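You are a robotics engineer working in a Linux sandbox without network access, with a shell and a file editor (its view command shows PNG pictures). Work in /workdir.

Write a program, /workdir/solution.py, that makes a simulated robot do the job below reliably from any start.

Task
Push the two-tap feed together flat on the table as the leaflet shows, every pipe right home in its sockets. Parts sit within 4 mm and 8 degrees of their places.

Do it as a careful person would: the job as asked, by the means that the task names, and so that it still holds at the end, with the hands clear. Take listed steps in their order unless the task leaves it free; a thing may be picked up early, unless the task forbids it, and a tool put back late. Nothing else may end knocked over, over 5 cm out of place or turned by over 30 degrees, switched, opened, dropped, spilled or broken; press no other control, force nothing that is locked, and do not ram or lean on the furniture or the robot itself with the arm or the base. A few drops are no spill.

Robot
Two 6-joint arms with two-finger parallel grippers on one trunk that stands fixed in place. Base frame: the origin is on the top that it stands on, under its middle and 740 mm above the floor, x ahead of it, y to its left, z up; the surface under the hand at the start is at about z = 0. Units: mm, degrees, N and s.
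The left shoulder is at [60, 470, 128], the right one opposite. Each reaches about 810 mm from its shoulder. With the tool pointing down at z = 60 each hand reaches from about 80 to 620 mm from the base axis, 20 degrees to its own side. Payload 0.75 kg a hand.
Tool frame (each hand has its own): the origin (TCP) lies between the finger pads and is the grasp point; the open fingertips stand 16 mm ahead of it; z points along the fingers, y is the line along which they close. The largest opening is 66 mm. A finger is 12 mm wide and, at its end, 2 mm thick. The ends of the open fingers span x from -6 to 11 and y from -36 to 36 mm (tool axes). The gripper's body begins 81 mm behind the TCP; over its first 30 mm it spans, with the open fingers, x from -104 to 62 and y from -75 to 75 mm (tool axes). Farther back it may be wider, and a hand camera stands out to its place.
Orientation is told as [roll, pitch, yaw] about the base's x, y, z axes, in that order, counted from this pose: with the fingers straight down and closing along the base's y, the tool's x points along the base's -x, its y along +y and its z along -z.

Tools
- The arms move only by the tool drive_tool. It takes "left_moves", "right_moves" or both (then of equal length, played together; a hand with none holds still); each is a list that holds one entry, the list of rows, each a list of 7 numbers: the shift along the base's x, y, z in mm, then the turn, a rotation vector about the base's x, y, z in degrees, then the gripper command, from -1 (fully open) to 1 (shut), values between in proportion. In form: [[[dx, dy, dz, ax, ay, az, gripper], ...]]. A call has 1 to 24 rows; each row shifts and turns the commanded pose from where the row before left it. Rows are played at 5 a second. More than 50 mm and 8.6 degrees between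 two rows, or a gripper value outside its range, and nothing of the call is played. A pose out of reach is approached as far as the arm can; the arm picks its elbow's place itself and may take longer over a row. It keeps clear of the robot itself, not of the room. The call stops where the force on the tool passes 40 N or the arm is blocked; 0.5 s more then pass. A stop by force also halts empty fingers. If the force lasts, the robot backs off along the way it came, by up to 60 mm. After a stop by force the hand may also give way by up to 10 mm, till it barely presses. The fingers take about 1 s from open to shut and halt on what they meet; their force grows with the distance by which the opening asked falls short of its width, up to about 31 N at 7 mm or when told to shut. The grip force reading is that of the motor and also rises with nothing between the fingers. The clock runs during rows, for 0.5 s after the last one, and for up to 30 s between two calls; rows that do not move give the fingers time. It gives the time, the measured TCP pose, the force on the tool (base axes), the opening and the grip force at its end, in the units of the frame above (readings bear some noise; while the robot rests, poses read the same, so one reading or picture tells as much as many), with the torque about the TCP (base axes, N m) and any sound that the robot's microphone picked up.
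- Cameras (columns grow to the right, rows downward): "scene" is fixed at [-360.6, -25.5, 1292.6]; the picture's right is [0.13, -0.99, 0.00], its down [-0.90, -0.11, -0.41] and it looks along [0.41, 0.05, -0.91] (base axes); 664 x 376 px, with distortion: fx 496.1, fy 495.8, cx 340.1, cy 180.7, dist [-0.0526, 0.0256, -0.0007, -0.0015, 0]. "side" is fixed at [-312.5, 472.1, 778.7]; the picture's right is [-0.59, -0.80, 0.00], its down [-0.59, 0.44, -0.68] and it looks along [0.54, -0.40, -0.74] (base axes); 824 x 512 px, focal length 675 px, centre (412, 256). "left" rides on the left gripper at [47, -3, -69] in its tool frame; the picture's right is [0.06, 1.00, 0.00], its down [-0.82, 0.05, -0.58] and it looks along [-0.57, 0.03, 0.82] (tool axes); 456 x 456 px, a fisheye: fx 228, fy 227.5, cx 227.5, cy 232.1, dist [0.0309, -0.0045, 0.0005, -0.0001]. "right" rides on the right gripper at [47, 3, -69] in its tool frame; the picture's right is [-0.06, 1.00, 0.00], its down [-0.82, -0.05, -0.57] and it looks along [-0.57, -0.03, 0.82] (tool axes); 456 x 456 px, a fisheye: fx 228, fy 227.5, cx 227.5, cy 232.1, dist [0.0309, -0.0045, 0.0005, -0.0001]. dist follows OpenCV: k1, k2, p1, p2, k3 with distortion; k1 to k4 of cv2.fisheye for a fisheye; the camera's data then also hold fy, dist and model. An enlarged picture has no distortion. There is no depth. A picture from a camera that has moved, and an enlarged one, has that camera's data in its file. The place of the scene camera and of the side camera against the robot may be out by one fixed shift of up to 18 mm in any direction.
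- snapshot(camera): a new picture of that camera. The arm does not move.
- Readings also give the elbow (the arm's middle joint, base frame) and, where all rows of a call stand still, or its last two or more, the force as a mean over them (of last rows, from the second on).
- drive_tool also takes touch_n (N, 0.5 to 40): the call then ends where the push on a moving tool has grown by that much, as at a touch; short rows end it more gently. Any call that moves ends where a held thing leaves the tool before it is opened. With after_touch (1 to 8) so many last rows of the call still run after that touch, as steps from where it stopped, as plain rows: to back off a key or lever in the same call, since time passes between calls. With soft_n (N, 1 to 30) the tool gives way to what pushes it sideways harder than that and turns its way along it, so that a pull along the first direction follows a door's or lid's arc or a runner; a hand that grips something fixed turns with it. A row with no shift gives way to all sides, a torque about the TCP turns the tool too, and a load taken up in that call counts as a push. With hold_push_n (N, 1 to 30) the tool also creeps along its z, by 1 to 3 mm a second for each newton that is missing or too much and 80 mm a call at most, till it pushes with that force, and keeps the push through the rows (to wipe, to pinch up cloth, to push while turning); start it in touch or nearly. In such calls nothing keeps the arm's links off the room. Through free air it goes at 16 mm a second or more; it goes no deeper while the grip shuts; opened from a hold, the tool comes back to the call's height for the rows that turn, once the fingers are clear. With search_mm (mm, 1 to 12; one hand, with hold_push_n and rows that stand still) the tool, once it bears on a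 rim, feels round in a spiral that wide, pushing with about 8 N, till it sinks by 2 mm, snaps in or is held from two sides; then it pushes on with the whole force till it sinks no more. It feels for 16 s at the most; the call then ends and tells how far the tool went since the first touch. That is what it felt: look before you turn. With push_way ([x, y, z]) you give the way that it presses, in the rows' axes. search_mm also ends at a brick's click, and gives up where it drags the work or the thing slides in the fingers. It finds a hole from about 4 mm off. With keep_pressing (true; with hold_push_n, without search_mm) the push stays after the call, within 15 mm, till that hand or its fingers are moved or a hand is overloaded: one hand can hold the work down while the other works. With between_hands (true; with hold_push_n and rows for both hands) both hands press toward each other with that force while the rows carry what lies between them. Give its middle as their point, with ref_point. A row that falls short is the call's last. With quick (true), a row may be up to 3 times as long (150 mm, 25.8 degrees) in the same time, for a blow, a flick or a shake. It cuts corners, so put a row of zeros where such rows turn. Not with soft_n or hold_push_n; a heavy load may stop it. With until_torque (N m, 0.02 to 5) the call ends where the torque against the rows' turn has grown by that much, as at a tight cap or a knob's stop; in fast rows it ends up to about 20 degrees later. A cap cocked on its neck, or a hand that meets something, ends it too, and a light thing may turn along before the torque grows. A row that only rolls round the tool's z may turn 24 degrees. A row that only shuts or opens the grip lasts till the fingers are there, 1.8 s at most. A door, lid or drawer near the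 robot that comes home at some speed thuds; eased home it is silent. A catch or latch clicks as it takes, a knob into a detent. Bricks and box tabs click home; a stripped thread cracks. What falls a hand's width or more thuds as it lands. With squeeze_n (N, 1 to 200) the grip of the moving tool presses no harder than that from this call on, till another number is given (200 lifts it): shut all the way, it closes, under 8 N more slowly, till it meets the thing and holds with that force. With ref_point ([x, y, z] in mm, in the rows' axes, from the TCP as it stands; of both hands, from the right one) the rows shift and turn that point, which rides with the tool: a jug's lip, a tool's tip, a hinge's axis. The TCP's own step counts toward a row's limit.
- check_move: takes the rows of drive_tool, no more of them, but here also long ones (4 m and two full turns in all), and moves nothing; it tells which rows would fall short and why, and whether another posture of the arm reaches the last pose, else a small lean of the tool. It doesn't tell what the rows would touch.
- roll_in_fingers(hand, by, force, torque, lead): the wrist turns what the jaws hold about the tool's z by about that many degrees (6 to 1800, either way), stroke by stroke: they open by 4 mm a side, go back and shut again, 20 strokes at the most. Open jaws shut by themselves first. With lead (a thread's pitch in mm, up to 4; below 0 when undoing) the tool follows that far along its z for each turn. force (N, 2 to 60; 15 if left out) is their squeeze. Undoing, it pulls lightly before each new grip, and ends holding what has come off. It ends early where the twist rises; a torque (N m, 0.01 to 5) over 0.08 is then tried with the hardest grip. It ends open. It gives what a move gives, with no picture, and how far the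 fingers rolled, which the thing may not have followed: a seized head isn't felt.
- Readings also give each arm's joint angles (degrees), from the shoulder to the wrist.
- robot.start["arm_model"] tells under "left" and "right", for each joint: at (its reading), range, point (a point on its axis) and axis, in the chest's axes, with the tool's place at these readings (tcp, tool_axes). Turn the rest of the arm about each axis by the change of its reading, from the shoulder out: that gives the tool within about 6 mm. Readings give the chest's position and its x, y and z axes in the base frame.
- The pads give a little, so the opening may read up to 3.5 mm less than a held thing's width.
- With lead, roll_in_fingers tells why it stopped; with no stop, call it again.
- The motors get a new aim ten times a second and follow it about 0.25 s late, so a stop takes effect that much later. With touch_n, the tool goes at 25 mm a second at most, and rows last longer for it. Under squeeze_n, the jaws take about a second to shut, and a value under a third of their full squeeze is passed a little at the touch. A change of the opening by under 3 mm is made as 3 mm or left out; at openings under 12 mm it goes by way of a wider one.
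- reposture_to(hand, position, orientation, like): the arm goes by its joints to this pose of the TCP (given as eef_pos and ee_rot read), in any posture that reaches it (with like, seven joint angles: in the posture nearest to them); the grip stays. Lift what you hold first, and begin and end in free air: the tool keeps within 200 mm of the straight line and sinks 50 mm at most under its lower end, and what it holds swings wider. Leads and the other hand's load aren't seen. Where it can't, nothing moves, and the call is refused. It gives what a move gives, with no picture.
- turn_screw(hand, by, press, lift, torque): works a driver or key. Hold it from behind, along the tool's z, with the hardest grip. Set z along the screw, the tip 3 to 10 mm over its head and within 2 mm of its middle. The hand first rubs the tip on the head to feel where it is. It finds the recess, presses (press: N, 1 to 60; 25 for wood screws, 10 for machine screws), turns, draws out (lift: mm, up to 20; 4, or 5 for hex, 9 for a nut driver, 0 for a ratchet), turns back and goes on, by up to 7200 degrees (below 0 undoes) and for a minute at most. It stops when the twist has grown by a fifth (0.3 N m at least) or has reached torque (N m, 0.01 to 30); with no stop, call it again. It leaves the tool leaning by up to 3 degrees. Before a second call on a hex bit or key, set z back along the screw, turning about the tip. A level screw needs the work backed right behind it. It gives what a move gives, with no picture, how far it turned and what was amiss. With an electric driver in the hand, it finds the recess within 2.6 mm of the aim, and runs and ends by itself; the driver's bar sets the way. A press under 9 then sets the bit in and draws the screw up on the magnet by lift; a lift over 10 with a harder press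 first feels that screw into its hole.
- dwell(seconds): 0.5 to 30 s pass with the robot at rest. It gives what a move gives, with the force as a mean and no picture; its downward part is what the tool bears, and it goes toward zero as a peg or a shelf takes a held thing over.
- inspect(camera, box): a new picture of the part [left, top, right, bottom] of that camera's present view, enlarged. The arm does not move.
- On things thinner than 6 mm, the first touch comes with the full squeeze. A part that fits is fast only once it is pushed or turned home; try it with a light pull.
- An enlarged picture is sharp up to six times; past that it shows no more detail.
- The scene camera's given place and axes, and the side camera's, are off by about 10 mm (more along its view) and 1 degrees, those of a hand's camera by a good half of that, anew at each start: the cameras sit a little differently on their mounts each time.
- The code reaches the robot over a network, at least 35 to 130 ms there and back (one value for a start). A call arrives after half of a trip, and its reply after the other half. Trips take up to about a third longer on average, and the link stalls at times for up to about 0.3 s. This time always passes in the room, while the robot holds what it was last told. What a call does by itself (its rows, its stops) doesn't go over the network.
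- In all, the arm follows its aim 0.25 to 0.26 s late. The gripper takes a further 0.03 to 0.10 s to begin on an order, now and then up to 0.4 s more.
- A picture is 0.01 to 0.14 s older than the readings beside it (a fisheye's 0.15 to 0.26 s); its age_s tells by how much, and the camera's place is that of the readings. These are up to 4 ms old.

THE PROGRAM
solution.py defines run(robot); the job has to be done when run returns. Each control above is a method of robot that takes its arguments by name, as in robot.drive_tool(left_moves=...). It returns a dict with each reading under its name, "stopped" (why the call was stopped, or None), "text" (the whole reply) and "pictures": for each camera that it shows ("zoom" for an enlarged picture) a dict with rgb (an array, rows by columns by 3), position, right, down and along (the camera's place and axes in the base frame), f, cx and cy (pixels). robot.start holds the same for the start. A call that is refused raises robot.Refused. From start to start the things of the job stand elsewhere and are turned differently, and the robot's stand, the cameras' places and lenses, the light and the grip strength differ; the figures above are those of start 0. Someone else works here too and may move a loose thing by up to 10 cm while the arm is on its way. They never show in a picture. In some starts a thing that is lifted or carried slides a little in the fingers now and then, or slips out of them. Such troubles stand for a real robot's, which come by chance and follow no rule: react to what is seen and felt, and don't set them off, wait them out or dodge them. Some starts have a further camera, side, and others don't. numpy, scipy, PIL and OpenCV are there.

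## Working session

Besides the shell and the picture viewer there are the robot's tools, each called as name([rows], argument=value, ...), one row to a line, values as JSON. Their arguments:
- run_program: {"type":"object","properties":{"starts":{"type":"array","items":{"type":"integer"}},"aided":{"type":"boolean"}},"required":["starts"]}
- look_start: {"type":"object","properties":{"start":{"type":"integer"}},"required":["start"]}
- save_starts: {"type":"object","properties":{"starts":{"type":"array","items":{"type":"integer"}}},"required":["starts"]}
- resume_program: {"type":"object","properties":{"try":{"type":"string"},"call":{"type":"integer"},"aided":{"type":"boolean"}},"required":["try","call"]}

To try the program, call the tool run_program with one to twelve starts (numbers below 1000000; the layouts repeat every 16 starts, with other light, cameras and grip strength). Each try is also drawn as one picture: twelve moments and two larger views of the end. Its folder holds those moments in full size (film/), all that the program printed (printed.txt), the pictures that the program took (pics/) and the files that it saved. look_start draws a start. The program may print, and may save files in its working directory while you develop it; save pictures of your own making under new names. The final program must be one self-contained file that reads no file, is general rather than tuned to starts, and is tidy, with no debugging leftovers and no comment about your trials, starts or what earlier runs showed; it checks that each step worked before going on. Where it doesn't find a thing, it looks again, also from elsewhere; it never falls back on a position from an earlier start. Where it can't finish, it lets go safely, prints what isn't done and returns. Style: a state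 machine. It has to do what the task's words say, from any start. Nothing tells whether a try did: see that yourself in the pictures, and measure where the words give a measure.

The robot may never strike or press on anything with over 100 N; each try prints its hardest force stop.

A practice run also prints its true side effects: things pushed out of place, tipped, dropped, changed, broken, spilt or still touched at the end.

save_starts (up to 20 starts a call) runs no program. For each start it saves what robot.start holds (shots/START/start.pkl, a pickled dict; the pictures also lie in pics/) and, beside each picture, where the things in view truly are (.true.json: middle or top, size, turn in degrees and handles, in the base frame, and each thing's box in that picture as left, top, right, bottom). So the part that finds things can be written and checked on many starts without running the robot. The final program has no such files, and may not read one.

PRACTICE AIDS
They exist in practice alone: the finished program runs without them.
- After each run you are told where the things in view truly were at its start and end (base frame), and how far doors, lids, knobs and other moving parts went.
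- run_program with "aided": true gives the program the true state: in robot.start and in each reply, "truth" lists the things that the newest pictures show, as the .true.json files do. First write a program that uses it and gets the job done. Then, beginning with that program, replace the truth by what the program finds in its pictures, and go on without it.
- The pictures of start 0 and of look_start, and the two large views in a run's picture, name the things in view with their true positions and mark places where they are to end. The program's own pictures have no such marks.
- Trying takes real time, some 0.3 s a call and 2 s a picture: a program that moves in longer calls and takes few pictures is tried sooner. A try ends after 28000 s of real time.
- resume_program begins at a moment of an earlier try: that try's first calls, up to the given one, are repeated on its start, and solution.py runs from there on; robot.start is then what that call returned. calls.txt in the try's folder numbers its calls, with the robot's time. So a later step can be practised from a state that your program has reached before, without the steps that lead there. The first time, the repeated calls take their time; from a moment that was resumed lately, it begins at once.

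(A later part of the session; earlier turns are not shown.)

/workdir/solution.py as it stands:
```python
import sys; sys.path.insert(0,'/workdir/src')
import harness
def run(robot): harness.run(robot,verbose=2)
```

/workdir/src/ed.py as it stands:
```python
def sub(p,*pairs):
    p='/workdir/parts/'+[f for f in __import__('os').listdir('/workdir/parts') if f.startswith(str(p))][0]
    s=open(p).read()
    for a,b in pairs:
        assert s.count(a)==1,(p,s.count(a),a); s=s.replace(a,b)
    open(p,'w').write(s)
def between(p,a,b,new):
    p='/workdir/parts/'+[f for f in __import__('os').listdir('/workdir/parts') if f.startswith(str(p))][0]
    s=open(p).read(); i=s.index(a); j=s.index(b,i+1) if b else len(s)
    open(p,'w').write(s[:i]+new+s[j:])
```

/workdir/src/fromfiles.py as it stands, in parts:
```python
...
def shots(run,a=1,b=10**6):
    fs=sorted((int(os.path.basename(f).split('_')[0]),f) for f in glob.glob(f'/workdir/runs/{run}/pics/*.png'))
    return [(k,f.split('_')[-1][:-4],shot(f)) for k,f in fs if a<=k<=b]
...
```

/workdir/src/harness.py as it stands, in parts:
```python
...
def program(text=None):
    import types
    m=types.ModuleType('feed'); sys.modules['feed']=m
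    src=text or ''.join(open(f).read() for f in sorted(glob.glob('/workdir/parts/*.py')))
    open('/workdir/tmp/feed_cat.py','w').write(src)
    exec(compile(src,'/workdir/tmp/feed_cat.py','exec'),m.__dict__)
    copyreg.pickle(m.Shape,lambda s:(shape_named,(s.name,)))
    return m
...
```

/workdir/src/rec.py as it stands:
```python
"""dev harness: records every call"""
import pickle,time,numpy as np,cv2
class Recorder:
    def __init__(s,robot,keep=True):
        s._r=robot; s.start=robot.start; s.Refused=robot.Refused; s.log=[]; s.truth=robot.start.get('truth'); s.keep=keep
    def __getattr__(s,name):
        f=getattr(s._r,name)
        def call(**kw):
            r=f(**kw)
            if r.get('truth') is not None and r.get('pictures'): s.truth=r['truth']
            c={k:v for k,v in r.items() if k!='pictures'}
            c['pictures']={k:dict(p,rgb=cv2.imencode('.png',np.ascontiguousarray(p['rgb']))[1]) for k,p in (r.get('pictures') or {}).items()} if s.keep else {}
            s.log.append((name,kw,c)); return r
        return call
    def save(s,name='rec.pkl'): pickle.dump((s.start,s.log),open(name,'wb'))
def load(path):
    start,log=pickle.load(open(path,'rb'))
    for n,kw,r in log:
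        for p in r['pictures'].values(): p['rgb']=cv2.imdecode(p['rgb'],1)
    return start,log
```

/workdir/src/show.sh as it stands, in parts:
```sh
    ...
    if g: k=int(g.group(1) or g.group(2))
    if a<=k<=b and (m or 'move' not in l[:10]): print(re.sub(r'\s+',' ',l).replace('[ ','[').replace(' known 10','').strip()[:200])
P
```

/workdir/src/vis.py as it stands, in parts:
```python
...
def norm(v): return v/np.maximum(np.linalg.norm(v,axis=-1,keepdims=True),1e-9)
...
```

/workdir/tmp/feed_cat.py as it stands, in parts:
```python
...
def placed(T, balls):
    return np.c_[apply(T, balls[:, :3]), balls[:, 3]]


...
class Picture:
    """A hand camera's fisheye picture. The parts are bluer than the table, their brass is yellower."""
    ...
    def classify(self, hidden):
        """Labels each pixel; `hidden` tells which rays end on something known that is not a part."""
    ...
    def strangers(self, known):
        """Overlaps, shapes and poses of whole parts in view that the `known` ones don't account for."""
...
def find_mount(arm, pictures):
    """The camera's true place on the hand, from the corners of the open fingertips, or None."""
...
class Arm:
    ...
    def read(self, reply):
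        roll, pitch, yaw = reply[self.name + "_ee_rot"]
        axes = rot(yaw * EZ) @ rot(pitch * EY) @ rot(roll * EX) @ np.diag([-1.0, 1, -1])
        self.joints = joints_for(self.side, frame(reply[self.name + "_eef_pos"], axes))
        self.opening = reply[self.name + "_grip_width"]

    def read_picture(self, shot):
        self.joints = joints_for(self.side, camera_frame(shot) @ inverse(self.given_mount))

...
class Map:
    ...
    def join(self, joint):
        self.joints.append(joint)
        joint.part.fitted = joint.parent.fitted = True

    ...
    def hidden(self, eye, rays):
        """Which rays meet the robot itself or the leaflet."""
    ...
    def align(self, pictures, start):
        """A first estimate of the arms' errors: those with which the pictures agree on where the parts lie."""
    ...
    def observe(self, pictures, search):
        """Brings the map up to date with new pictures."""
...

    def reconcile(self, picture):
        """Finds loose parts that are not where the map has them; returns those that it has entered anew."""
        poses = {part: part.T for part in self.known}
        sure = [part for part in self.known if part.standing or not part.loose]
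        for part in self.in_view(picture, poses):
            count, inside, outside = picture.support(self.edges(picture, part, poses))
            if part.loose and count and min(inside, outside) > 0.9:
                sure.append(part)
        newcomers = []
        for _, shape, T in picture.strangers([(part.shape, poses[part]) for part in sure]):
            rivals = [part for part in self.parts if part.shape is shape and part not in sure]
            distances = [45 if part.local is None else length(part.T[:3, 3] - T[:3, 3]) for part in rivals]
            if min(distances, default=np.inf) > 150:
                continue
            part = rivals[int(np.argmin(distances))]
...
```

```bash
cd /workdir; cat > tmp/ident.py <<'P'
"""replays calibration and survey; starts the survey with each picture that misreads a part, and checks the final names"""
import sys,glob,copy,pickle; sys.path.insert(0,'/workdir/src')
import rec,dv,harness,numpy as np
F=harness.program(''.join(open(f).read() for f in sorted(glob.glob(sys.argv[1]+'/*.py'))))
def what(shape,T,truth):
    c=F.placed(T,shape.balls)[:,:2].mean(0)
    t=min((t for t in truth if t['name'] in dv.NAMES),key=lambda t:np.linalg.norm(t['centre'][:2]-c))
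    return dv.NAMES[t['name']] if np.linalg.norm(t['centre'][:2]-c)<45 else 'nothing'
for path in sys.argv[2:]:
    try: st,log=rec.load(path+'/rec.pkl')
    except Exception as e: continue
    if len(log)<50 or log[0][0]=='pad' or not st.get('truth'): continue
    T={}; shots=[]
    for n,kw,r in log:
        if n=='snapshot' and len(shots)<24:
            shots.append((kw['camera'],r))
            for t in r.get('truth') or []: T[(t['name'],tuple(t['centre']))]=t
    T=list(T.values())
    if len(shots)<24 or any(c not in('left','right') for c,r in shots): continue
    arms=[F.Arm(h,i,st) for i,h in enumerate(('left','right'))]; M=F.Map(arms)
    def shoot(M,c,r):
        for a in M.arms:
            if a.name+'_eef_pos' in r: a.read(r)
        a=[a for a in M.arms if a.name==c][0]; s=r['pictures'][c]; a.read_picture(s); p=F.Picture(s,a); p.classify(M.hidden); return p
    pics=[shoot(M,c,r) for c,r in shots[:12]]
    ok=True
    for a in arms:
        m=F.find_mount(a,[p for p in pics if p.arm is a]); ok&=m is not None; a.mount=m
    if not ok: print(path,'no mount'); continue
    for s in (50,15): M.align(pics,s)
    blob=pickle.dumps(M); firsts=[]
    for i,(c,r) in enumerate(shots):
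        bad=[(sh.name,what(sh,P,T),round(sc,2)) for sc,sh,P in shoot(M,c,r).strangers([]) if what(sh,P,T)!=sh.name]
        if bad: firsts.append((i,bad))
    out=[]
    for i,bad in [(None,'')]+firsts:
        M=pickle.loads(blob)
        for c,r in ([shots[i]] if bad else [])+shots[12:]: M.observe([shoot(M,c,r)],F.SEARCH)
        wrong=[(p.shape.name,what(p.shape,p.T,T)) for p in M.known if what(p.shape,p.T,T)!=p.shape.name]
        out.append('%s%s->%d%s'%(i if bad else '',bad,len(M.known),' WRONG '+str(wrong) if wrong else ''))
    print(path.split('/')[-1],' | '.join(out),flush=True)
P
export OMP_NUM_THREADS=1; ls -d runs/*/rec.pkl | xargs -n1 dirname | tr '\n' ' '; time python tmp/ident.py tmp/parts_050 runs/051_start6003 runs/051_start6002
```

```text
runs/013_start0 runs/013_start11 runs/013_start4 runs/013_start5 runs/014_start0 runs/015_start0 runs/015_start1 runs/015_start11 runs/016_start0 runs/017_start0 runs/017_start4 runs/018_start0 runs/018_start1 runs/018_start12 runs/018_start9 runs/020_start0 runs/021_start0 runs/022_start1 runs/022_start5 runs/022_start8 runs/022_start9 runs/024_start10 runs/024_start11 runs/024_start2 runs/024_start3 runs/024_start4 runs/024_start6 runs/024_start7 runs/024_start9 runs/025_start10 runs/026_start11 runs/027_start9 runs/028_start11 runs/029_start11 runs/030_start10 runs/031_start1013 runs/031_start2002 runs/031_start29 runs/031_start30 runs/031_start3008 runs/031_start31 runs/032_start2002 runs/032_start30 runs/032_start4101 runs/032_start4106 runs/033_start30 runs/033_start4101 runs/033_start4104 runs/033_start4108 runs/034_start4101 runs/035_start30 runs/036_start4101 runs/037_start30 runs/038_start5200 runs/038_start5201 runs/038_start5202 runs/038_start5203 runs/038_start5204 runs/038_start5205 runs/038_start5206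 runs/038_start5207 runs/046_start5208 runs/046_start5212 runs/046_start7018 runs/046_start7023 runs/046_start7049 runs/046_start7094 runs/047_start5208 runs/049_start5208 runs/051_start5212 runs/051_start6002 runs/051_start6003 runs/051_start6006 runs/051_start6008 runs/051_start6011 051_start6003 ->9 WRONG [('elbow', 'tee')] | 12[('elbow', 'tee', np.float64(0.81))]->9 WRONG [('elbow', 'tee')]
051_start6002 ->10
real	0m30.125s
user	0m29.282s
sys	0m0.728s
```

```bash
cd /workdir; cat > tmp/e29.py <<'P'
import sys; sys.path.insert(0,'/workdir/src')
from ed import *
sub(60,("""    def reconcile(self, picture):
""","""    def doubtful(self, part):
        \"\"\"While the tee is missing, an elbow may be the tee with one of its legs hidden.\"\"\"
        return part.shape is ELBOW and self.parts[0].local is None

    def reconcile(self, picture):
"""),("if part.loose and count and min(inside, outside) > 0.9:","if part.loose and count and min(inside, outside) > 0.9 and not self.doubtful(part):"))
P
python tmp/e29.py; export OMP_NUM_THREADS=1; R=$(ls -d runs/*/rec.pkl | xargs -n1 dirname | awk -F/ '$2>="022"'); sed -i 's/round(sc,2)/round(float(sc),2)/' tmp/ident.py; python tmp/ident.py tmp/parts_050 $R > tmp/ident_old.txt 2>&1 & python tmp/ident.py parts $R > tmp/ident_new.txt 2>&1; wait; paste -d'\n' tmp/ident_old.txt tmp/ident_new.txt | uniq -c
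```

```text
      2 022_start1 ->10
      2 022_start5 ->10
      2 022_start8 ->10 | 23[('short pipe', 'long pipe', 0.81)]->10
      2 022_start9 ->10
      2 024_start10 ->10
      2 024_start11 ->10
      2 024_start2 ->10
      2 024_start3 ->10
      2 024_start4 ->10 | 6[('short pipe', 'long pipe', 0.82)]->10 | 16[('short pipe', 'long pipe', 0.82)]->10 | 23[('short pipe', 'long pipe', 0.9)]->10
      2 024_start6 ->10
      2 024_start7 ->9
      2 024_start9 ->10
      2 032_start2002 ->8
      2 032_start30 ->10
      2 032_start4101 ->10
      2 032_start4106 ->10
      2 033_start30 ->10
      2 033_start4101 ->10
      2 033_start4104 ->10
      2 033_start4108 ->9
      2 046_start5208 ->9
      2 046_start5212 ->9
      2 046_start7018 ->10
      2 046_start7023 ->9
      2 046_start7049 ->8
      2 046_start7094 ->10
      2 051_start5212 ->9
      2 051_start6002 ->10
      1 051_start6003 ->9 WRONG [('elbow', 'tee')] | 12[('elbow', 'tee', 0.81)]->9 WRONG [('elbow', 'tee')]
      1 051_start6003 ->10 | 12[('elbow', 'tee', 0.81)]->10
      2 051_start6006 ->10
      2 051_start6008 ->9
      2 051_start6011 ->10
```

```bash
cd /workdir; n=$(grep -n "Setback" runs/051_start6002/log.txt | head -1 | cut -d: -f1); sed -n "$((n-135)),$((n+50))p" runs/051_start6002/log.txt | grep -v '^     move' | sed 's/ known 10//; s/  */ /g' | cut -c1-150
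```

```text
[366] HOLD left short pipe short pipe left (534s) 
 look 368 r seen 8/0.53 depth -43.3 off [-0. 3.3 62.2] turn [-0. 0.9 -0.3] z 16.0 par 71/0.86
 look 375 l+r seen 51/0.81 depth -44.7 off [ 0.2 1.8 62.3] turn [-0. 0.8 -0. ] z 16.2 par 103/0.71
[376] LINE_UP left short pipe short pipe left (550s) 
 look 378 l+r seen 52/0.55 depth -11.4 off [ 0.1 -2.3 -0. ] turn [-0. 0.4 0.3] z 16.3 par 108/0.78
 look 381 l+r seen 54/0.60 depth -3.2 off [ 0. -1.1 -0.5] turn [-0. 0.4 -0.1] z 16.8 par 106/0.82
[381] ENTER left short pipe short pipe left (556s) 
 look 385 l+r seen 48/0.62 depth 0.0 off [ 0. -1.7 -0.3] turn [-0. 0.3 0.1] z 17.2 par 109/0.85
 look 388 l+r seen 45/0.63 depth 1.0 off [ 0. -0.8 0. ] turn [-0. 0.6 -0. ] z 17.4 par 104/0.83
 look 391 l+r seen 46/0.64 depth 0.8 off [ 0. -1.2 -0.7] turn [ 0. -0. -0.] z 17.5 par 103/0.80
[391] BACK_OFF left short pipe short pipe left (597s) 
 look 394 l+r seen 50/0.56 depth -3.3 off [ 0.1 -3. 1.3] turn [ 0. -0.1 -0.5] z 17.6 par 106/0.83
[394] LINE_UP left short pipe short pipe left (602s) 
 look 396 l+r seen 61/0.67 depth -2.9 off [ 0.1 -3.1 1.5] turn [ 0. -0.2 -0.4] z 17.8 par 102/0.80
 look 399 l+r seen 61/0.67 depth -5.2 off [ 0. -1.1 -0.1] turn [-0. 0.3 0.4] z 18.0 par 101/0.78
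[399] ENTER left short pipe short pipe left (609s) 
 look 404 l+r seen 51/0.70 depth 0.6 off [ 0. -0.9 -1.1] turn [-0. 0.2 0.3] z 18.7 par 109/0.84
 look 407 l+r seen 47/0.68 depth 0.9 off [ 0. -0.5 -1.1] turn [-0. 0.3 0.4] z 18.3 par 97/0.76
 look 410 l+r seen 49/0.72 depth 1.2 off [ 0. -0.4 -1.2] turn [-0. 0.2 -0.4] z 17.8 par 102/0.80
[410] BACK_OFF left short pipe short pipe left (649s) 
 look 413 l+r seen 59/0.76 depth -0.4 off [ 0.1 -2.2 0.2] turn [ 0. -0.2 -0.3] z 18.2 par 102/0.82
[413] LINE_UP left short pipe short pipe left (655s) 
 look 415 l+r seen 56/0.72 depth -0.4 off [ 0.1 -2.4 0.5] turn [ 0. -0.4 -0.3] z 18.1 par 101/0.81
 look 419 l+r seen 72/0.79 depth -3.7 off [ 0.1 -2.5 -0.4] turn [-0. 0.3 0.1] z 18.4 par 107/0.83
 look 422 l+r seen 65/0.71 depth -5.5 off [ 0. -1. 0.4] turn [ 0. -0.1 0. ] z 18.6 par 110/0.85
[422] ENTER left short pipe short pipe left (670s) 
 look 426 l+r seen 58/0.75 depth 0.4 off [ 0. -1.2 1.2] turn [-0. 0.4 0.1] z 18.8 par 102/0.81
 look 429 l+r seen 50/0.65 depth 0.5 off [ 0. -1.1 1.4] turn [-0. 0.2 0.4] z 19.3 par 96/0.77
 look 432 l+r seen 59/0.77 depth 0.2 off [ 0. -1.3 1.9] turn [-0. 0.2 0.5] z 20.1 par 92/0.76
[432] BACK_OFF left short pipe short pipe left (707s) 
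 look 435 l+r seen 69/0.78 depth -1.1 off [ 0.1 -2.1 -0. ] turn [-0. 0.4 -1. ] z 20.1 par 100/0.80
[435] LINE_UP left short pipe short pipe left (712s) 
 look 437 l+r seen 64/0.77 depth -1.0 off [ 0.1 -2. -0.2] turn [-0. 0.5 -1. ] z 20.2 par 101/0.80
 look 440 l+r seen 67/0.74 depth -4.3 off [ 0. -0.9 0.3] turn [-0. 0. 0.1] z 20.2 par 102/0.79
[440] ENTER left short pipe short pipe left (719s) 
 look 444 l+r seen 57/0.77 depth -0.4 off [ 0. -1.1 -3.6] turn [-0. 0.4 0. ] z 20.4 par 111/0.86
 look 447 l+r seen 54/0.73 depth -0.3 off [ 0. -1. -3.8] turn [-0. 0.3 0.2] z 20.4 par 115/0.89
 look 450 l+r seen 62/0.81 depth -0.2 off [ 0. -2.6 -2.9] turn [-0. 0.3 -0.3] z 20.4 par 111/0.85
[450] BACK_OFF left short pipe short pipe left (748s) 
 look 454 l+r seen 68/0.76 depth -1.9 off [ 0.1 -2.9 0.4] turn [-0. 0.3 -0.7] z 20.1 par 105/0.83
[454] LINE_UP left short pipe short pipe left (755s) 
 look 456 l+r seen 70/0.78 depth -1.9 off [ 0.1 -2.9 0.4] turn [-0. 0.4 -0.7] z 20.0 par 109/0.86
 look 460 l+r seen 66/0.74 depth -4.3 off [ 0. -0.1 -1.3] turn [-0. 0.2 0. ] z 19.9 par 107/0.82
[460] ENTER left short pipe short pipe left (764s) 
 look 465 l+r seen 52/0.71 depth 0.8 off [ 0. -1.2 0.6] turn [-0. 0.6 -0. ] z 19.8 par 104/0.81
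 look 468 l+r seen 56/0.78 depth 0.8 off [ 0. -1. 0.3] turn [-0. 0.4 -0.1] z 19.9 par 105/0.82
 look 471 l+r seen 60/0.86 depth 0.7 off [ 0. -0.6 0.1] turn [-0. 0.4 0.4] z 19.8 par 104/0.83
[471] BACK_OFF left short pipe short pipe left (800s) 
 look 474 l+r seen 73/0.82 depth -2.9 off [ 0. -1.6 0.2] turn [ 0. -0.1 -0.4] z 19.7 par 103/0.80
[474] LINE_UP left short pipe short pipe left (807s) 
 look 476 l+r seen 71/0.80 depth -2.9 off [ 0. -1.6 0.3] turn [-0. 0. -0.4] z 19.7 par 100/0.78
 look 479 l+r seen 68/0.74 depth -5.3 off [ 0.1 -2.8 0.1] turn [-0. 0.3 -0.3] z 19.8 par 105/0.80
 look 482 l+r seen 67/0.74 depth -5.4 off [ 0. -1.2 0. ] turn [-0. 0.4 0. ] z 20.0 par 105/0.81
[482] ENTER left short pipe short pipe left (819s) 
 look 487 l+r seen 58/0.78 depth -0.2 off [-0. -0.3 -3.2] turn [-0. 0.2 0.3] z 20.4 par 107/0.83
 look 490 l+r seen 59/0.79 depth 0.0 off [ 0. -1. -1.4] turn [-0. 0.2 -0.2] z 19.8 par 109/0.84
 look 493 l+r seen 56/0.79 depth 0.6 off [ 0. -0.8 -0.2] turn [-0. 0.3 0.3] z 19.5 par 103/0.80
[493] BACK_OFF left short pipe short pipe left (853s) 
 look 496 l+r seen 61/0.82 depth 0.5 off [ 0. -0.9 0.5] turn [-0. 0. -0.3] z 19.3 par 99/0.78
[496] LINE_UP left short pipe short pipe left (859s) 
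 look 498 l+r seen 62/0.83 depth 0.4 off [ 0. -0.9 0.6] turn [ 0. -0. -0.3] z 19.3 par 105/0.83
 look 501 l+r seen 69/0.77 depth -4.1 off [ 0.1 -2.7 0.7] turn [ 0. -0.1 -0.5] z 19.4 par 108/0.84
 look 504 l+r seen 63/0.69 depth -5.3 off [ 0. -0.4 -0.7] turn [-0. 0.6 0.3] z 19.4 par 107/0.82
[504] ENTER left short pipe short pipe left (870s) 
 look 509 l+r seen 64/0.77 depth -0.3 off [ 0. -2.1 4.5] turn [-0. 0.2 0.1] z 19.8 par 95/0.83
 look 512 l+r seen 68/0.83 depth -0.8 off [ 0. -1.4 4.4] turn [ 0. -0. 0.1] z 20.0 par 98/0.82
 look 515 l+r seen 64/0.81 depth -1.0 off [ 0. -1. 4.] turn [-0. 0.5 0.2] z 20.0 par 94/0.78
[515] BACK_OFF left short pipe short pipe left (899s) 
 look 519 l+r seen 67/0.75 depth -4.9 off [ 0. -1.6 -1. ] turn [-0. 0.2 -0.6] z 20.0 par 111/0.86
[519] LINE_UP left short pipe short pipe left (906s) 
 look 521 l+r seen 66/0.73 depth -4.7 off [ 0. -1.6 -1.1] turn [-0. 0.2 -0.6] z 20.1 par 106/0.82
 look 524 l+r seen 69/0.77 depth -4.3 off [ 0. -1.6 -0.9] turn [-0. 0.3 -0.3] z 20.1 par 106/0.82
[524] ENTER left short pipe short pipe left (913s) 
 look 529 l+r seen 58/0.74 depth -0.6 off [ 0. -1.9 -4.3] turn [-0. 0.4 -0.2] z 19.8 par 116/0.90
 look 532 l+r seen 57/0.79 depth -0.6 off [-0. -0.5 -4. ] turn [-0. 0.1 0.1] z 20.3 par 113/0.86
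 look 535 l+r seen 62/0.81 depth -0.7 off [ 0. -2.3 -2.2] turn [-0. 0.5 0. ] z 20.2 par 110/0.85
[535] BACK_OFF left short pipe short pipe left (943s) 
 look 539 l+r seen 73/0.81 depth -4.9 off [ 0.1 -2.5 -0.2] turn [-0. 0.4 -0.6] z 20.1 par 106/0.82
[539] LINE_UP left short pipe short pipe left (952s) 
 look 541 l+r seen 65/0.71 depth -4.8 off [ 0.1 -2.6 -0.2] turn [-0. 0.5 -0.6] z 20.1 par 110/0.85
 look 545 l+r seen 70/0.75 depth -6.0 off [ 0.1 -2.7 -0.2] turn [-0. 0.6 -0.1] z 20.1 par 108/0.82
 look 548 l+r seen 70/0.77 depth -4.4 off [ 0.1 -2.4 0.3] turn [-0. 0.2 -0.1] z 20.1 par 104/0.80
[548] ENTER left short pipe short pipe left (967s) 
 look 553 l+r seen 56/0.73 depth 0.3 off [ 0. -0.4 1.5] turn [-0. 0.5 0.3] z 20.3 par 99/0.79
 look 556 l+r seen 62/0.79 depth -0.1 off [ 0.1 -2.8 1.2] turn [-0. 0.4 -0.4] z 20.5 par 99/0.80
 look 559 l+r seen 51/0.73 depth 0.8 off [ 0. -0.1 0.9] turn [-0. 0.2 0.1] z 20.7 par 107/0.84
[559] BACK_OFF left short pipe short pipe left (1000s) 
Setback: the left short pipe does not go on
[559] RECOVER left short pipe short pipe left (1000s) 
[563] LAY_DOWN left short pipe short pipe left (1012s) 
 look 567 l seen 43/0.69 err [ 0.2 -0.5 0.5]
 look 572 l seen 69/0.77 err [ 0.5 0.4 -0. ]
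[572] DECIDE left short pipe short pipe left (1029s) tee [141.5 -16. ] -89.4 le 4.9(-4.9,-0.4,0.2) re 0.3(0.3,0.1,0.1)
[572] FETCH left short pipe short pipe left (1029s) 
 look 573 l seen 83/0.92 err [ 0.2 0.4 -0. ]
 look 580 l seen 49/0.80 depth -44.6 off [ 0.1 -6.4 58.6] turn [ 0. -0.1 -0.8] z 16.0 par 75/0.63
[580] HOLD left short pipe short pipe left (1042s) 
 look 582 r seen 12/0.92 depth -43.5 off [ 0.1 -4.7 58.2] turn [ 0. -0. -1.] z 16.0 par 68/0.82
 look 589 l+r seen 56/0.92 depth -43.8 off [ 0.2 -6.1 58. ] turn [-0. 0.1 -1.2] z 16.3 par 103/0.68
[591] LINE_UP left short pipe short pipe left (1062s) 
 look 593 l+r seen 53/0.59 depth -11.8 off [-0.1 2.3 -2.5] turn [-0. 0.5 0. ] z 16.0 par 107/0.75
 look 597 l+r seen 55/0.63 depth -5.1 off [ 0.1 -3.1 -0.7] turn [-0. 0.5 0.2] z 16.0 par 99/0.76
 look 601 l+r seen 57/0.66 depth -6.0 off [ 0.1 -1.7 -1.5] turn [-0. 0.4 0.1] z 16.1 par 104/0.79
[601] ENTER left short pipe short pipe left (1079s) 
 look 606 l+r seen 47/0.76 depth 4.1 off [-0. -0. 0.5] turn [-0. 0.4 0.9] z 15.9 par 110/0.85
[606] SLIDE_ON left short pipe short pipe left (1096s) 
[609] PUSH left short pipe short pipe left (1109s) 
 look 613 l+r seen 25/0.68 depth 27.0 off [ 0. -0.3 -0.4] turn [ 0. -0.5 -0.2] z 15.8 par 95/0.73
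 look 617 l+r seen 26/0.68 depth 27.4 off [ 0. -0.2 -0.9] turn [-0. 0.2 -0.2] z 16.0 par 89/0.73
 look 621 l+r seen 25/0.66 depth 27.0 off [ 0. -0.2 -1. ] turn [-0. 0.1 -0.2] z 16.1 par 94/0.76
[621] RELEASE left short pipe short pipe left (1136s) 
 look 626 l+r seen 56/0.57 err [ 1.9 -0.4 -0.1]
[626] DECIDE left short pipe short pipe left (1144s) tee [145.7 -14.3] -91.7 le 1.5(-1.5,-2.6,2.1) re 0.8(0.8,0.7,0.6)
[626] FETCH right short pipe short pipe right (1144s) 
 look 632 r seen 60/0.67 err [ 0.3 -2.7 -0. ]
```

```bash
cd /workdir; cat parts/*.py > solution.py; cp solution.py tmp/final_052.py; python -m pyflakes solution.py 2>&1 | head; awk 'length>120' solution.py | wc -l; python -c "import ast;ast.parse(open('solution.py').read())"; diff tmp/final_050.py solution.py
```

```text
python3.13: No module named pyflakes
0
939a940,943
>     def doubtful(self, part):
>         """While the tee is missing, an elbow may be the tee with one of its legs hidden."""
>         return part.shape is ELBOW and self.parts[0].local is None
> 
946c950
<             if part.loose and count and min(inside, outside) > 0.9:
---
>             if part.loose and count and min(inside, outside) > 0.9 and not self.doubtful(part):
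1457c1461
< MOST_STATES, MOST_SETBACKS, MOST_NUDGES, MOST_RETURNS = 900, 50, 14, 4
---
> MOST_STATES, MOST_SETBACKS, MOST_NUDGES, MOST_RETURNS = 900, 50, 17, 4
1829c1833
<         if not self.faults(1.3 * (1 - self.nudges / MOST_NUDGES)) or self.nudges == MOST_NUDGES:
---
>         if not self.faults(1.7 * (1 - self.nudges / MOST_NUDGES)) or self.nudges == MOST_NUDGES:
1851c1855
<             if self.misfit(self.step) < 1.2:
---
>             if self.misfit(self.step) < 0.9:
```

run_program(starts=[6012,6013,6014,6015,6016,6017,6018,6019,6020,6021,6022,6023])

```text
start 6012: the program ran to its end; ended at 1310 s after 786 calls; force stops 0; side effects: none; picture: runs/052_start6012/film.png
truly, at the start (base frame, mm): feed tee middle [150.0, -104.0, 16.0], turned 147.0 degrees; long pipe middle [235.0, 142.0, 13.0], turned -90.0 degrees; feed elbow middle [361.0, 308.0, 16.0], turned 72.0 degrees; short pipe middle [281.0, -277.0, 13.0], turned -101.0 degrees; brass-ended socket middle [180.0, -237.0, 16.0], turned -59.0 degrees; long pipe middle [270.0, 214.0, 13.0], turned -100.0 degrees; feed elbow middle [237.0, 18.0, 16.0], turned 39.0 degrees; short pipe middle [213.0, -392.0, 13.0], turned -82.0 degrees; brass-ended socket middle [268.0, -212.0, 16.0], turned -63.0 degrees; short pipe middle [-3.0, -172.0, 13.0], turned -157.0 degrees; two-tap feed leaflet middle [476.0, -49.0, 133.0], turned -93.0 degrees
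truly, at the end (base frame, mm): feed tee middle [167.0, 1.0, 16.0], turned -89.0 degrees; long pipe middle [153.0, -67.0, 16.0], turned -179.0 degrees; feed elbow middle [135.0, 122.0, 16.0], turned -180.0 degrees; short pipe middle [207.0, 2.0, 16.0], turned 91.0 degrees; brass-ended socket middle [64.0, -136.0, 16.0], turned 90.0 degrees; long pipe middle [151.0, 69.0, 16.0], turned -180.0 degrees; feed elbow middle [138.0, -121.0, 16.0], turned 90.0 degrees; short pipe middle [100.0, -136.0, 16.0], turned 89.0 degrees; brass-ended socket middle [62.0, 137.0, 16.0], turned 91.0 degrees; short pipe middle [97.0, 137.0, 16.0], turned 77.0 degrees; folding rule middle [538.0, 420.0, 17.0], turned -78.0 degrees; two-tap feed leaflet middle [476.0, -49.0, 133.0], turned -93.0 degrees; duct tape middle [538.0, -550.0, 24.0], turned -90.0 degrees
The feed is together.

start 6013: the program ran to its end; ended at 1332 s after 763 calls; force stops 0; side effects: none; picture: runs/052_start6013/film.png
truly, at the start (base frame, mm): feed tee middle [324.0, -167.0, 16.0], turned -44.0 degrees; long pipe middle [304.0, 116.0, 13.0], turned -106.0 degrees; feed elbow middle [283.0, -14.0, 16.0], turned -132.0 degrees; short pipe middle [187.0, -236.0, 13.0], turned -73.0 degrees; brass-ended socket middle [90.0, -140.0, 16.0], turned -116.0 degrees; long pipe middle [194.0, 228.0, 13.0], turned -117.0 degrees; feed elbow middle [57.0, 268.0, 16.0], turned -62.0 degrees; short pipe middle [226.0, -306.0, 13.0], turned -75.0 degrees; brass-ended socket middle [96.0, -244.0, 16.0], turned -116.0 degrees; short pipe middle [16.0, -179.0, 13.0], turned -175.0 degrees; folding rule middle [538.0, 420.0, 17.0], turned -78.0 degrees; two-tap feed leaflet middle [520.0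, -135.0, 133.0], turned -93.0 degrees; duct tape middle [538.0, -550.0, 24.0], turned -90.0 degrees
truly, at the end (base frame, mm): feed tee middle [193.0, 10.0, 16.0], turned -90.0 degrees; long pipe middle [178.0, -58.0, 16.0], turned -180.0 degrees; feed elbow middle [163.0, -111.0, 16.0], turned 90.0 degrees; short pipe middle [233.0, 9.0, 16.0], turned -90.0 degrees; brass-ended socket middle [89.0, -127.0, 16.0], turned 90.0 degrees; long pipe middle [178.0, 78.0, 16.0], turned 0.0 degrees; feed elbow middle [162.0, 131.0, 16.0], turned -179.0 degrees; short pipe middle [125.0, -127.0, 16.0], turned 91.0 degrees; brass-ended socket middle [89.0, 145.0, 16.0], turned 90.0 degrees; short pipe middle [124.0, 145.0, 16.0], turned -174.0 degrees; two-tap feed leaflet middle [520.0, -135.0, 133.0], turned -93.0 degrees; folding rule middle [538.0, 420.0, 17.0], turned -78.0 degrees; duct tape middle [538.0, -550.0, 24.0], turned -90.0 degrees
The feed is together.

start 6014: the program ran to its end; ended at 1311 s after 774 calls; force stops 0; side effects: none; picture: runs/052_start6014/film.png
truly, at the start (base frame, mm): feed tee middle [205.0, 27.0, 16.0], turned -131.0 degrees; long pipe middle [265.0, 132.0, 13.0], turned -97.0 degrees; feed elbow middle [189.0, -92.0, 16.0], turned -75.0 degrees; short pipe middle [246.0, -250.0, 13.0], turned -94.0 degrees; brass-ended socket middle [241.0, -174.0, 16.0], turned -55.0 degrees; long pipe middle [211.0, 198.0, 13.0], turned -92.0 degrees; feed elbow middle [236.0, 335.0, 16.0], turned 127.0 degrees; short pipe middle [243.0, -352.0, 13.0], turned -101.0 degrees; brass-ended socket middle [154.0, -242.0, 16.0], turned -101.0 degrees; short pipe middle [49.0, -222.0, 13.0], turned -123.0 degrees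; two-tap feed leaflet middle [515.0, -95.0, 133.0], turned -85.0 degrees
truly, at the end (base frame, mm): feed tee middle [195.0, 21.0, 16.0], turned -91.0 degrees; long pipe middle [179.0, -47.0, 16.0], turned 0.0 degrees; feed elbow middle [163.0, -99.0, 16.0], turned 89.0 degrees; short pipe middle [234.0, 21.0, 16.0], turned -91.0 degrees; brass-ended socket middle [92.0, 158.0, 16.0], turned 89.0 degrees; long pipe middle [180.0, 89.0, 16.0], turned 179.0 degrees; feed elbow middle [165.0, 142.0, 16.0], turned 180.0 degrees; short pipe middle [125.0, -114.0, 16.0], turned 89.0 degrees; brass-ended socket middle [90.0, -113.0, 16.0], turned 89.0 degrees; short pipe middle [127.0, 157.0, 16.0], turned -90.0 degrees; folding rule middle [538.0, 420.0, 17.0], turned -78.0 degrees; two-tap feed leaflet middle [515.0, -95.0, 133.0], turned -85.0 degrees; duct tape middle [538.0, -550.0, 24.0], turned -90.0 degrees
The feed is together.

start 6015: the program ran to its end; ended at 1285 s after 776 calls; force stops 0; side effects: none; picture: runs/052_start6015/film.png
truly, at the start (base frame, mm): feed tee middle [322.0, -193.0, 16.0], turned -155.0 degrees; long pipe middle [241.0, 60.0, 13.0], turned -116.0 degrees; feed elbow middle [91.0, 82.0, 16.0], turned 2.0 degrees; short pipe middle [230.0, -282.0, 13.0], turned -95.0 degrees; brass-ended socket middle [89.0, -222.0, 16.0], turned -104.0 degrees; long pipe middle [277.0, 261.0, 13.0], turned -66.0 degrees; feed elbow middle [163.0, -108.0, 16.0], turned -63.0 degrees; short pipe middle [319.0, -309.0, 13.0], turned -95.0 degrees; brass-ended socket middle [177.0, -346.0, 16.0], turned -78.0 degrees; short pipe middle [6.0, -171.0, 13.0], turned -146.0 degrees; two-tap feed leaflet middle [524.0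, -64.0, 133.0], turned -95.0 degrees; duct tape middle [538.0, -550.0, 24.0], turned -90.0 degrees
truly, at the end (base frame, mm): feed tee middle [194.0, -18.0, 16.0], turned -90.0 degrees; long pipe middle [179.0, -86.0, 16.0], turned -180.0 degrees; feed elbow middle [164.0, 104.0, 16.0], turned 180.0 degrees; short pipe middle [233.0, -18.0, 16.0], turned -90.0 degrees; brass-ended socket middle [91.0, 119.0, 16.0], turned 89.0 degrees; long pipe middle [179.0, 51.0, 16.0], turned 179.0 degrees; feed elbow middle [163.0, -139.0, 16.0], turned 90.0 degrees; short pipe middle [125.0, -154.0, 16.0], turned 89.0 degrees; brass-ended socket middle [90.0, -153.0, 16.0], turned 89.0 degrees; short pipe middle [127.0, 119.0, 16.0], turned 169.0 degrees; folding rule middle [538.0, 420.0, 17.0], turned -78.0 degrees; duct tape middle [538.0, -550.0, 24.0], turned -90.0 degrees; two-tap feed leaflet middle [524.0, -64.0, 133.0], turned -95.0 degrees
The feed is together.

start 6016: the program ran to its end; ended at 1308 s after 799 calls; force stops 0; side effects: none; picture: runs/052_start6016/film.png
truly, at the start (base frame, mm): feed tee middle [64.0, 223.0, 16.0], turned -48.0 degrees; long pipe middle [350.0, 149.0, 13.0], turned -107.0 degrees; feed elbow middle [363.0, 329.0, 16.0], turned -63.0 degrees; short pipe middle [262.0, -229.0, 13.0], turned -74.0 degrees; brass-ended socket middle [248.0, -142.0, 16.0], turned -98.0 degrees; long pipe middle [233.0, 259.0, 13.0], turned -115.0 degrees; feed elbow middle [299.0, 60.0, 16.0], turned 11.0 degrees; short pipe middle [363.0, -237.0, 13.0], turned -126.0 degrees; brass-ended socket middle [107.0, -290.0, 16.0], turned -109.0 degrees; short pipe middle [164.0, -86.0, 13.0], turned -172.0 degrees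; two-tap feed leaflet middle [535.0, 71.0, 133.0], turned -91.0 degrees; folding rule middle [538.0, 420.0, 17.0], turned -78.0 degrees
truly, at the end (base frame, mm): feed tee middle [206.0, -13.0, 16.0], turned -91.0 degrees; long pipe middle [189.0, -82.0, 16.0], turned -1.0 degrees; feed elbow middle [177.0, 108.0, 16.0], turned 180.0 degrees; short pipe middle [245.0, -14.0, 16.0], turned 89.0 degrees; brass-ended socket middle [104.0, 124.0, 16.0], turned 89.0 degrees; long pipe middle [192.0, 55.0, 16.0], turned -1.0 degrees; feed elbow middle [173.0, -135.0, 16.0], turned 89.0 degrees; short pipe middle [135.0, -150.0, 16.0], turned 89.0 degrees; brass-ended socket middle [100.0, -149.0, 16.0], turned 89.0 degrees; short pipe middle [139.0, 124.0, 16.0], turned -149.0 degrees; folding rule middle [538.0, 420.0, 17.0], turned -78.0 degrees; two-tap feed leaflet middle [535.0, 71.0, 133.0], turned -91.0 degrees; duct tape middle [538.0, -550.0, 24.0], turned -90.0 degrees
The feed is together.

start 6017: the program ran to its end; ended at 1440 s after 866 calls; force stops 0; side effects: none; picture: runs/052_start6017/film.png
truly, at the start (base frame, mm): feed tee middle [159.0, 35.0, 16.0], turned 117.0 degrees; long pipe middle [121.0, -206.0, 13.0], turned 109.0 degrees; feed elbow middle [131.0, -328.0, 16.0], turned -133.0 degrees; short pipe middle [21.0, 207.0, 13.0], turned 58.0 degrees; brass-ended socket middle [115.0, 140.0, 16.0], turned 110.0 degrees; long pipe middle [4.0, -323.0, 13.0], turned 112.0 degrees; feed elbow middle [60.0, -102.0, 16.0], turned 175.0 degrees; short pipe middle [113.0, 318.0, 13.0], turned 71.0 degrees; brass-ended socket middle [239.0, 246.0, 16.0], turned 101.0 degrees; short pipe middle [240.0, 112.0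, 13.0], turned 24.0 degrees
truly, at the end (base frame, mm): feed tee middle [200.0, -17.0, 16.0], turned -88.0 degrees; long pipe middle [183.0, 51.0, 16.0], turned -179.0 degrees; feed elbow middle [175.0, -140.0, 16.0], turned 93.0 degrees; short pipe middle [240.0, -16.0, 16.0], turned 92.0 degrees; brass-ended socket middle [103.0, -158.0, 16.0], turned 92.0 degrees; long pipe middle [188.0, -87.0, 16.0], turned -177.0 degrees; feed elbow middle [166.0, 103.0, 16.0], turned -178.0 degrees; short pipe middle [128.0, 117.0, 16.0], turned -87.0 degrees; brass-ended socket middle [92.0, 115.0, 16.0], turned 93.0 degrees; short pipe middle [138.0, -157.0, 16.0], turned -3.0 degrees
Setback: a move was cut short: right hand out of reach, approached as far as the arm can
The feed is together.

start 6018: the program ran to its end; ended at 1405 s after 825 calls; force stops 0; side effects: none; picture: runs/052_start6018/film.png
truly, at the start (base frame, mm): feed tee middle [109.0, 107.0, 16.0], turned 10.0 degrees; long pipe middle [243.0, 225.0, 13.0], turned -101.0 degrees; feed elbow middle [84.0, 199.0, 16.0], turned -171.0 degrees; short pipe middle [251.0, -153.0, 13.0], turned -98.0 degrees; brass-ended socket middle [153.0, -162.0, 16.0], turned -63.0 degrees; long pipe middle [271.0, 318.0, 13.0], turned -125.0 degrees; feed elbow middle [295.0, 121.0, 16.0], turned -144.0 degrees; short pipe middle [355.0, -244.0, 13.0], turned -117.0 degrees; brass-ended socket middle [91.0, -305.0, 16.0], turned -63.0 degrees; short pipe middle [42.0, -102.0, 13.0], turned -120.0 degrees; two-tap feed leaflet middle [524.0, -83.0, 133.0], turned -95.0 degrees; folding rule middle [538.0, 470.0, 17.0], turned -78.0 degrees
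truly, at the end (base frame, mm): feed tee middle [181.0, 17.0, 16.0], turned -89.0 degrees; long pipe middle [167.0, -52.0, 16.0], turned -179.0 degrees; feed elbow middle [150.0, 138.0, 16.0], turned 180.0 degrees; short pipe middle [112.0, 153.0, 16.0], turned -89.0 degrees; brass-ended socket middle [76.0, 152.0, 16.0], turned 91.0 degrees; long pipe middle [165.0, 85.0, 16.0], turned 0.0 degrees; feed elbow middle [152.0, -105.0, 16.0], turned 90.0 degrees; short pipe middle [114.0, -120.0, 16.0], turned -91.0 degrees; brass-ended socket middle [79.0, -120.0, 16.0], turned 90.0 degrees; short pipe middle [220.0, 17.0, 16.0], turned -179.0 degrees; folding rule middle [538.0, 470.0, 17.0], turned -78.0 degrees; duct tape middle [538.0, -500.0, 24.0], turned -90.0 degrees; two-tap feed leaflet middle [524.0, -83.0, 133.0], turned -95.0 degrees
The feed is together.

start 6019: the program ran to its end; ended at 1197 s after 707 calls; force stops 0; side effects: none; picture: runs/052_start6019/film.png
truly, at the start (base frame, mm): feed tee middle [250.0, -61.0, 16.0], turned 123.0 degrees; long pipe middle [231.0, 161.0, 13.0], turned -88.0 degrees; feed elbow middle [99.0, 310.0, 16.0], turned -152.0 degrees; short pipe middle [139.0, -323.0, 13.0], turned -65.0 degrees; brass-ended socket middle [106.0, -183.0, 16.0], turned -74.0 degrees; long pipe middle [245.0, 103.0, 13.0], turned -74.0 degrees; feed elbow middle [50.0, 170.0, 16.0], turned 53.0 degrees; short pipe middle [299.0, -287.0, 13.0], turned -121.0 degrees; brass-ended socket middle [204.0, -212.0, 16.0], turned -130.0 degrees; short pipe middle [8.0, -145.0, 13.0], turned 174.0 degrees; two-tap feed leaflet middle [521.0, 66.0, 133.0], turned -91.0 degrees; folding rule middle [538.0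, 420.0, 17.0], turned -78.0 degrees; duct tape middle [538.0, -550.0, 24.0], turned -90.0 degrees
truly, at the end (base frame, mm): feed tee middle [204.0, -7.0, 16.0], turned -90.0 degrees; long pipe middle [189.0, 62.0, 16.0], turned 179.0 degrees; feed elbow middle [172.0, -127.0, 16.0], turned 89.0 degrees; short pipe middle [134.0, -141.0, 16.0], turned 88.0 degrees; brass-ended socket middle [98.0, -140.0, 16.0], turned 89.0 degrees; long pipe middle [188.0, -74.0, 16.0], turned 0.0 degrees; feed elbow middle [175.0, 115.0, 16.0], turned 178.0 degrees; short pipe middle [243.0, -7.0, 16.0], turned -90.0 degrees; brass-ended socket middle [103.0, 131.0, 16.0], turned 89.0 degrees; short pipe middle [138.0, 131.0, 16.0], turned 89.0 degrees; folding rule middle [538.0, 420.0, 17.0], turned -78.0 degrees; two-tap feed leaflet middle [521.0, 66.0, 133.0], turned -91.0 degrees; duct tape middle [538.0, -550.0, 24.0], turned -90.0 degrees
The feed is together.

start 6020: the program ran to its end; ended at 1303 s after 804 calls; force stops 0; side effects: none; picture: runs/052_start6020/film.png
truly, at the start (base frame, mm): feed tee middle [184.0, -274.0, 16.0], turned 163.0 degrees; long pipe middle [-12.0, -131.0, 13.0], turned 107.0 degrees; feed elbow middle [105.0, 89.0, 16.0], turned -17.0 degrees; short pipe middle [31.0, 183.0, 13.0], turned 115.0 degrees; brass-ended socket middle [169.0, 171.0, 16.0], turned 89.0 degrees; long pipe middle [42.0, -214.0, 13.0], turned 118.0 degrees; feed elbow middle [149.0, -24.0, 16.0], turned 145.0 degrees; short pipe middle [-122.0, 256.0, 13.0], turned 62.0 degrees; brass-ended socket middle [133.0, 260.0, 16.0], turned 89.0 degrees; short pipe middle [266.0, 192.0, 13.0], turned 54.0 degrees
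truly, at the end (base frame, mm): feed tee middle [201.0, -4.0, 16.0], turned -92.0 degrees; long pipe middle [187.0, 65.0, 16.0], turned 178.0 degrees; feed elbow middle [173.0, 118.0, 16.0], turned 178.0 degrees; short pipe middle [128.0, -138.0, 16.0], turned 87.0 degrees; brass-ended socket middle [101.0, 136.0, 16.0], turned 88.0 degrees; long pipe middle [183.0, -72.0, 16.0], turned -2.0 degrees; feed elbow middle [166.0, -124.0, 16.0], turned 88.0 degrees; short pipe middle [136.0, 135.0, 16.0], turned -92.0 degrees; brass-ended socket middle [92.0, -137.0, 16.0], turned 88.0 degrees; short pipe middle [240.0, -5.0, 16.0], turned 178.0 degrees
The feed is together.

start 6021: the program ran to its end; ended at 1441 s after 834 calls; force stops 0; side effects: none; picture: runs/052_start6021/film.png
truly, at the start (base frame, mm): feed tee middle [280.0, -263.0, 16.0], turned -104.0 degrees; long pipe middle [115.0, -279.0, 13.0], turned 83.0 degrees; feed elbow middle [231.0, -140.0, 16.0], turned -119.0 degrees; short pipe middle [167.0, 46.0, 13.0], turned 122.0 degrees; brass-ended socket middle [160.0, 117.0, 16.0], turned 86.0 degrees; long pipe middle [-8.0, -291.0, 13.0], turned 91.0 degrees; feed elbow middle [80.0, -195.0, 16.0], turned 146.0 degrees; short pipe middle [-39.0, 224.0, 13.0], turned 100.0 degrees; brass-ended socket middle [180.0, 225.0, 16.0], turned 121.0 degrees; short pipe middle [306.0, 141.0, 13.0], turned 23.0 degrees
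truly, at the end (base frame, mm): feed tee middle [221.0, 6.0, 16.0], turned -90.0 degrees; long pipe middle [205.0, 74.0, 16.0], turned -179.0 degrees; feed elbow middle [190.0, -115.0, 16.0], turned 90.0 degrees; short pipe middle [152.0, -130.0, 16.0], turned 89.0 degrees; brass-ended socket middle [115.0, 141.0, 16.0], turned 90.0 degrees; long pipe middle [205.0, -63.0, 16.0], turned 0.0 degrees; feed elbow middle [188.0, 126.0, 16.0], turned -179.0 degrees; short pipe middle [150.0, 141.0, 16.0], turned -89.0 degrees; brass-ended socket middle [116.0, -129.0, 16.0], turned 90.0 degrees; short pipe middle [260.0, 6.0, 16.0], turned 180.0 degrees
The feed is together.

start 6022: the program ran to its end; ended at 1356 s after 782 calls; force stops 0; side effects: none; picture: runs/052_start6022/film.png
truly, at the start (base frame, mm): feed tee middle [296.0, 55.0, 16.0], turned -78.0 degrees; long pipe middle [185.0, 73.0, 13.0], turned -117.0 degrees; feed elbow middle [118.0, 283.0, 16.0], turned 96.0 degrees; short pipe middle [279.0, -147.0, 13.0], turned -80.0 degrees; brass-ended socket middle [263.0, -202.0, 16.0], turned -102.0 degrees; long pipe middle [363.0, 181.0, 13.0], turned -84.0 degrees; feed elbow middle [25.0, 111.0, 16.0], turned -154.0 degrees; short pipe middle [189.0, -347.0, 13.0], turned -69.0 degrees; brass-ended socket middle [118.0, -218.0, 16.0], turned -84.0 degrees; short pipe middle [142.0, -107.0, 13.0], turned -161.0 degrees; two-tap feed leaflet middle [503.0, -101.0, 133.0], turned -80.0 degrees; folding rule middle [538.0, 420.0, 17.0], turned -78.0 degrees
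truly, at the end (base frame, mm): feed tee middle [180.0, -5.0, 16.0], turned -90.0 degrees; long pipe middle [165.0, 63.0, 16.0], turned -1.0 degrees; feed elbow middle [150.0, 116.0, 16.0], turned 180.0 degrees; short pipe middle [219.0, -5.0, 16.0], turned 90.0 degrees; brass-ended socket middle [77.0, 131.0, 16.0], turned 90.0 degrees; long pipe middle [164.0, -73.0, 16.0], turned 180.0 degrees; feed elbow middle [148.0, -125.0, 16.0], turned 89.0 degrees; short pipe middle [109.0, -140.0, 16.0], turned 87.0 degrees; brass-ended socket middle [74.0, -138.0, 16.0], turned 88.0 degrees; short pipe middle [112.0, 131.0, 16.0], turned -12.0 degrees; folding rule middle [538.0, 420.0, 17.0], turned -78.0 degrees; two-tap feed leaflet middle [503.0, -101.0, 133.0], turned -80.0 degrees; duct tape middle [538.0, -550.0, 24.0], turned -90.0 degrees
The feed is together.

start 6023: the program ran to its end; ended at 1086 s after 622 calls; force stops 0; side effects: none; picture: runs/052_start6023/film.png
truly, at the start (base frame, mm): feed tee middle [177.0, -2.0, 16.0], turned -70.0 degrees; long pipe middle [227.0, 259.0, 13.0], turned -76.0 degrees; feed elbow middle [32.0, 118.0, 16.0], turned -36.0 degrees; short pipe middle [166.0, -219.0, 13.0], turned -65.0 degrees; brass-ended socket middle [231.0, -116.0, 16.0], turned -90.0 degrees; long pipe middle [295.0, 365.0, 13.0], turned -119.0 degrees; feed elbow middle [114.0, 322.0, 16.0], turned 56.0 degrees; short pipe middle [323.0, -108.0, 13.0], turned -122.0 degrees; brass-ended socket middle [109.0, -121.0, 16.0], turned -65.0 degrees; short pipe middle [91.0, -34.0, 13.0], turned -157.0 degrees; two-tap feed leaflet middle [522.0, -82.0, 133.0], turned -84.0 degrees; folding rule middle [538.0,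 520.0, 17.0], turned -78.0 degrees
truly, at the end (base frame, mm): feed tee middle [193.0, -7.0, 16.0], turned -90.0 degrees; long pipe middle [177.0, -75.0, 16.0], turned 0.0 degrees; feed elbow middle [161.0, -128.0, 16.0], turned 89.0 degrees; short pipe middle [123.0, -143.0, 16.0], turned -91.0 degrees; brass-ended socket middle [87.0, -142.0, 16.0], turned 90.0 degrees; long pipe middle [178.0, 61.0, 16.0], turned -1.0 degrees; feed elbow middle [163.0, 114.0, 16.0], turned -180.0 degrees; short pipe middle [125.0, 129.0, 16.0], turned -90.0 degrees; brass-ended socket middle [89.0, 130.0, 16.0], turned 89.0 degrees; short pipe middle [232.0, -7.0, 16.0], turned 180.0 degrees; duct tape middle [538.0, -450.0, 24.0], turned -90.0 degrees; folding rule middle [538.0, 520.0, 17.0], turned -78.0 degrees; two-tap feed leaflet middle [522.0, -82.0, 133.0], turned -84.0 degrees
The feed is together.
```

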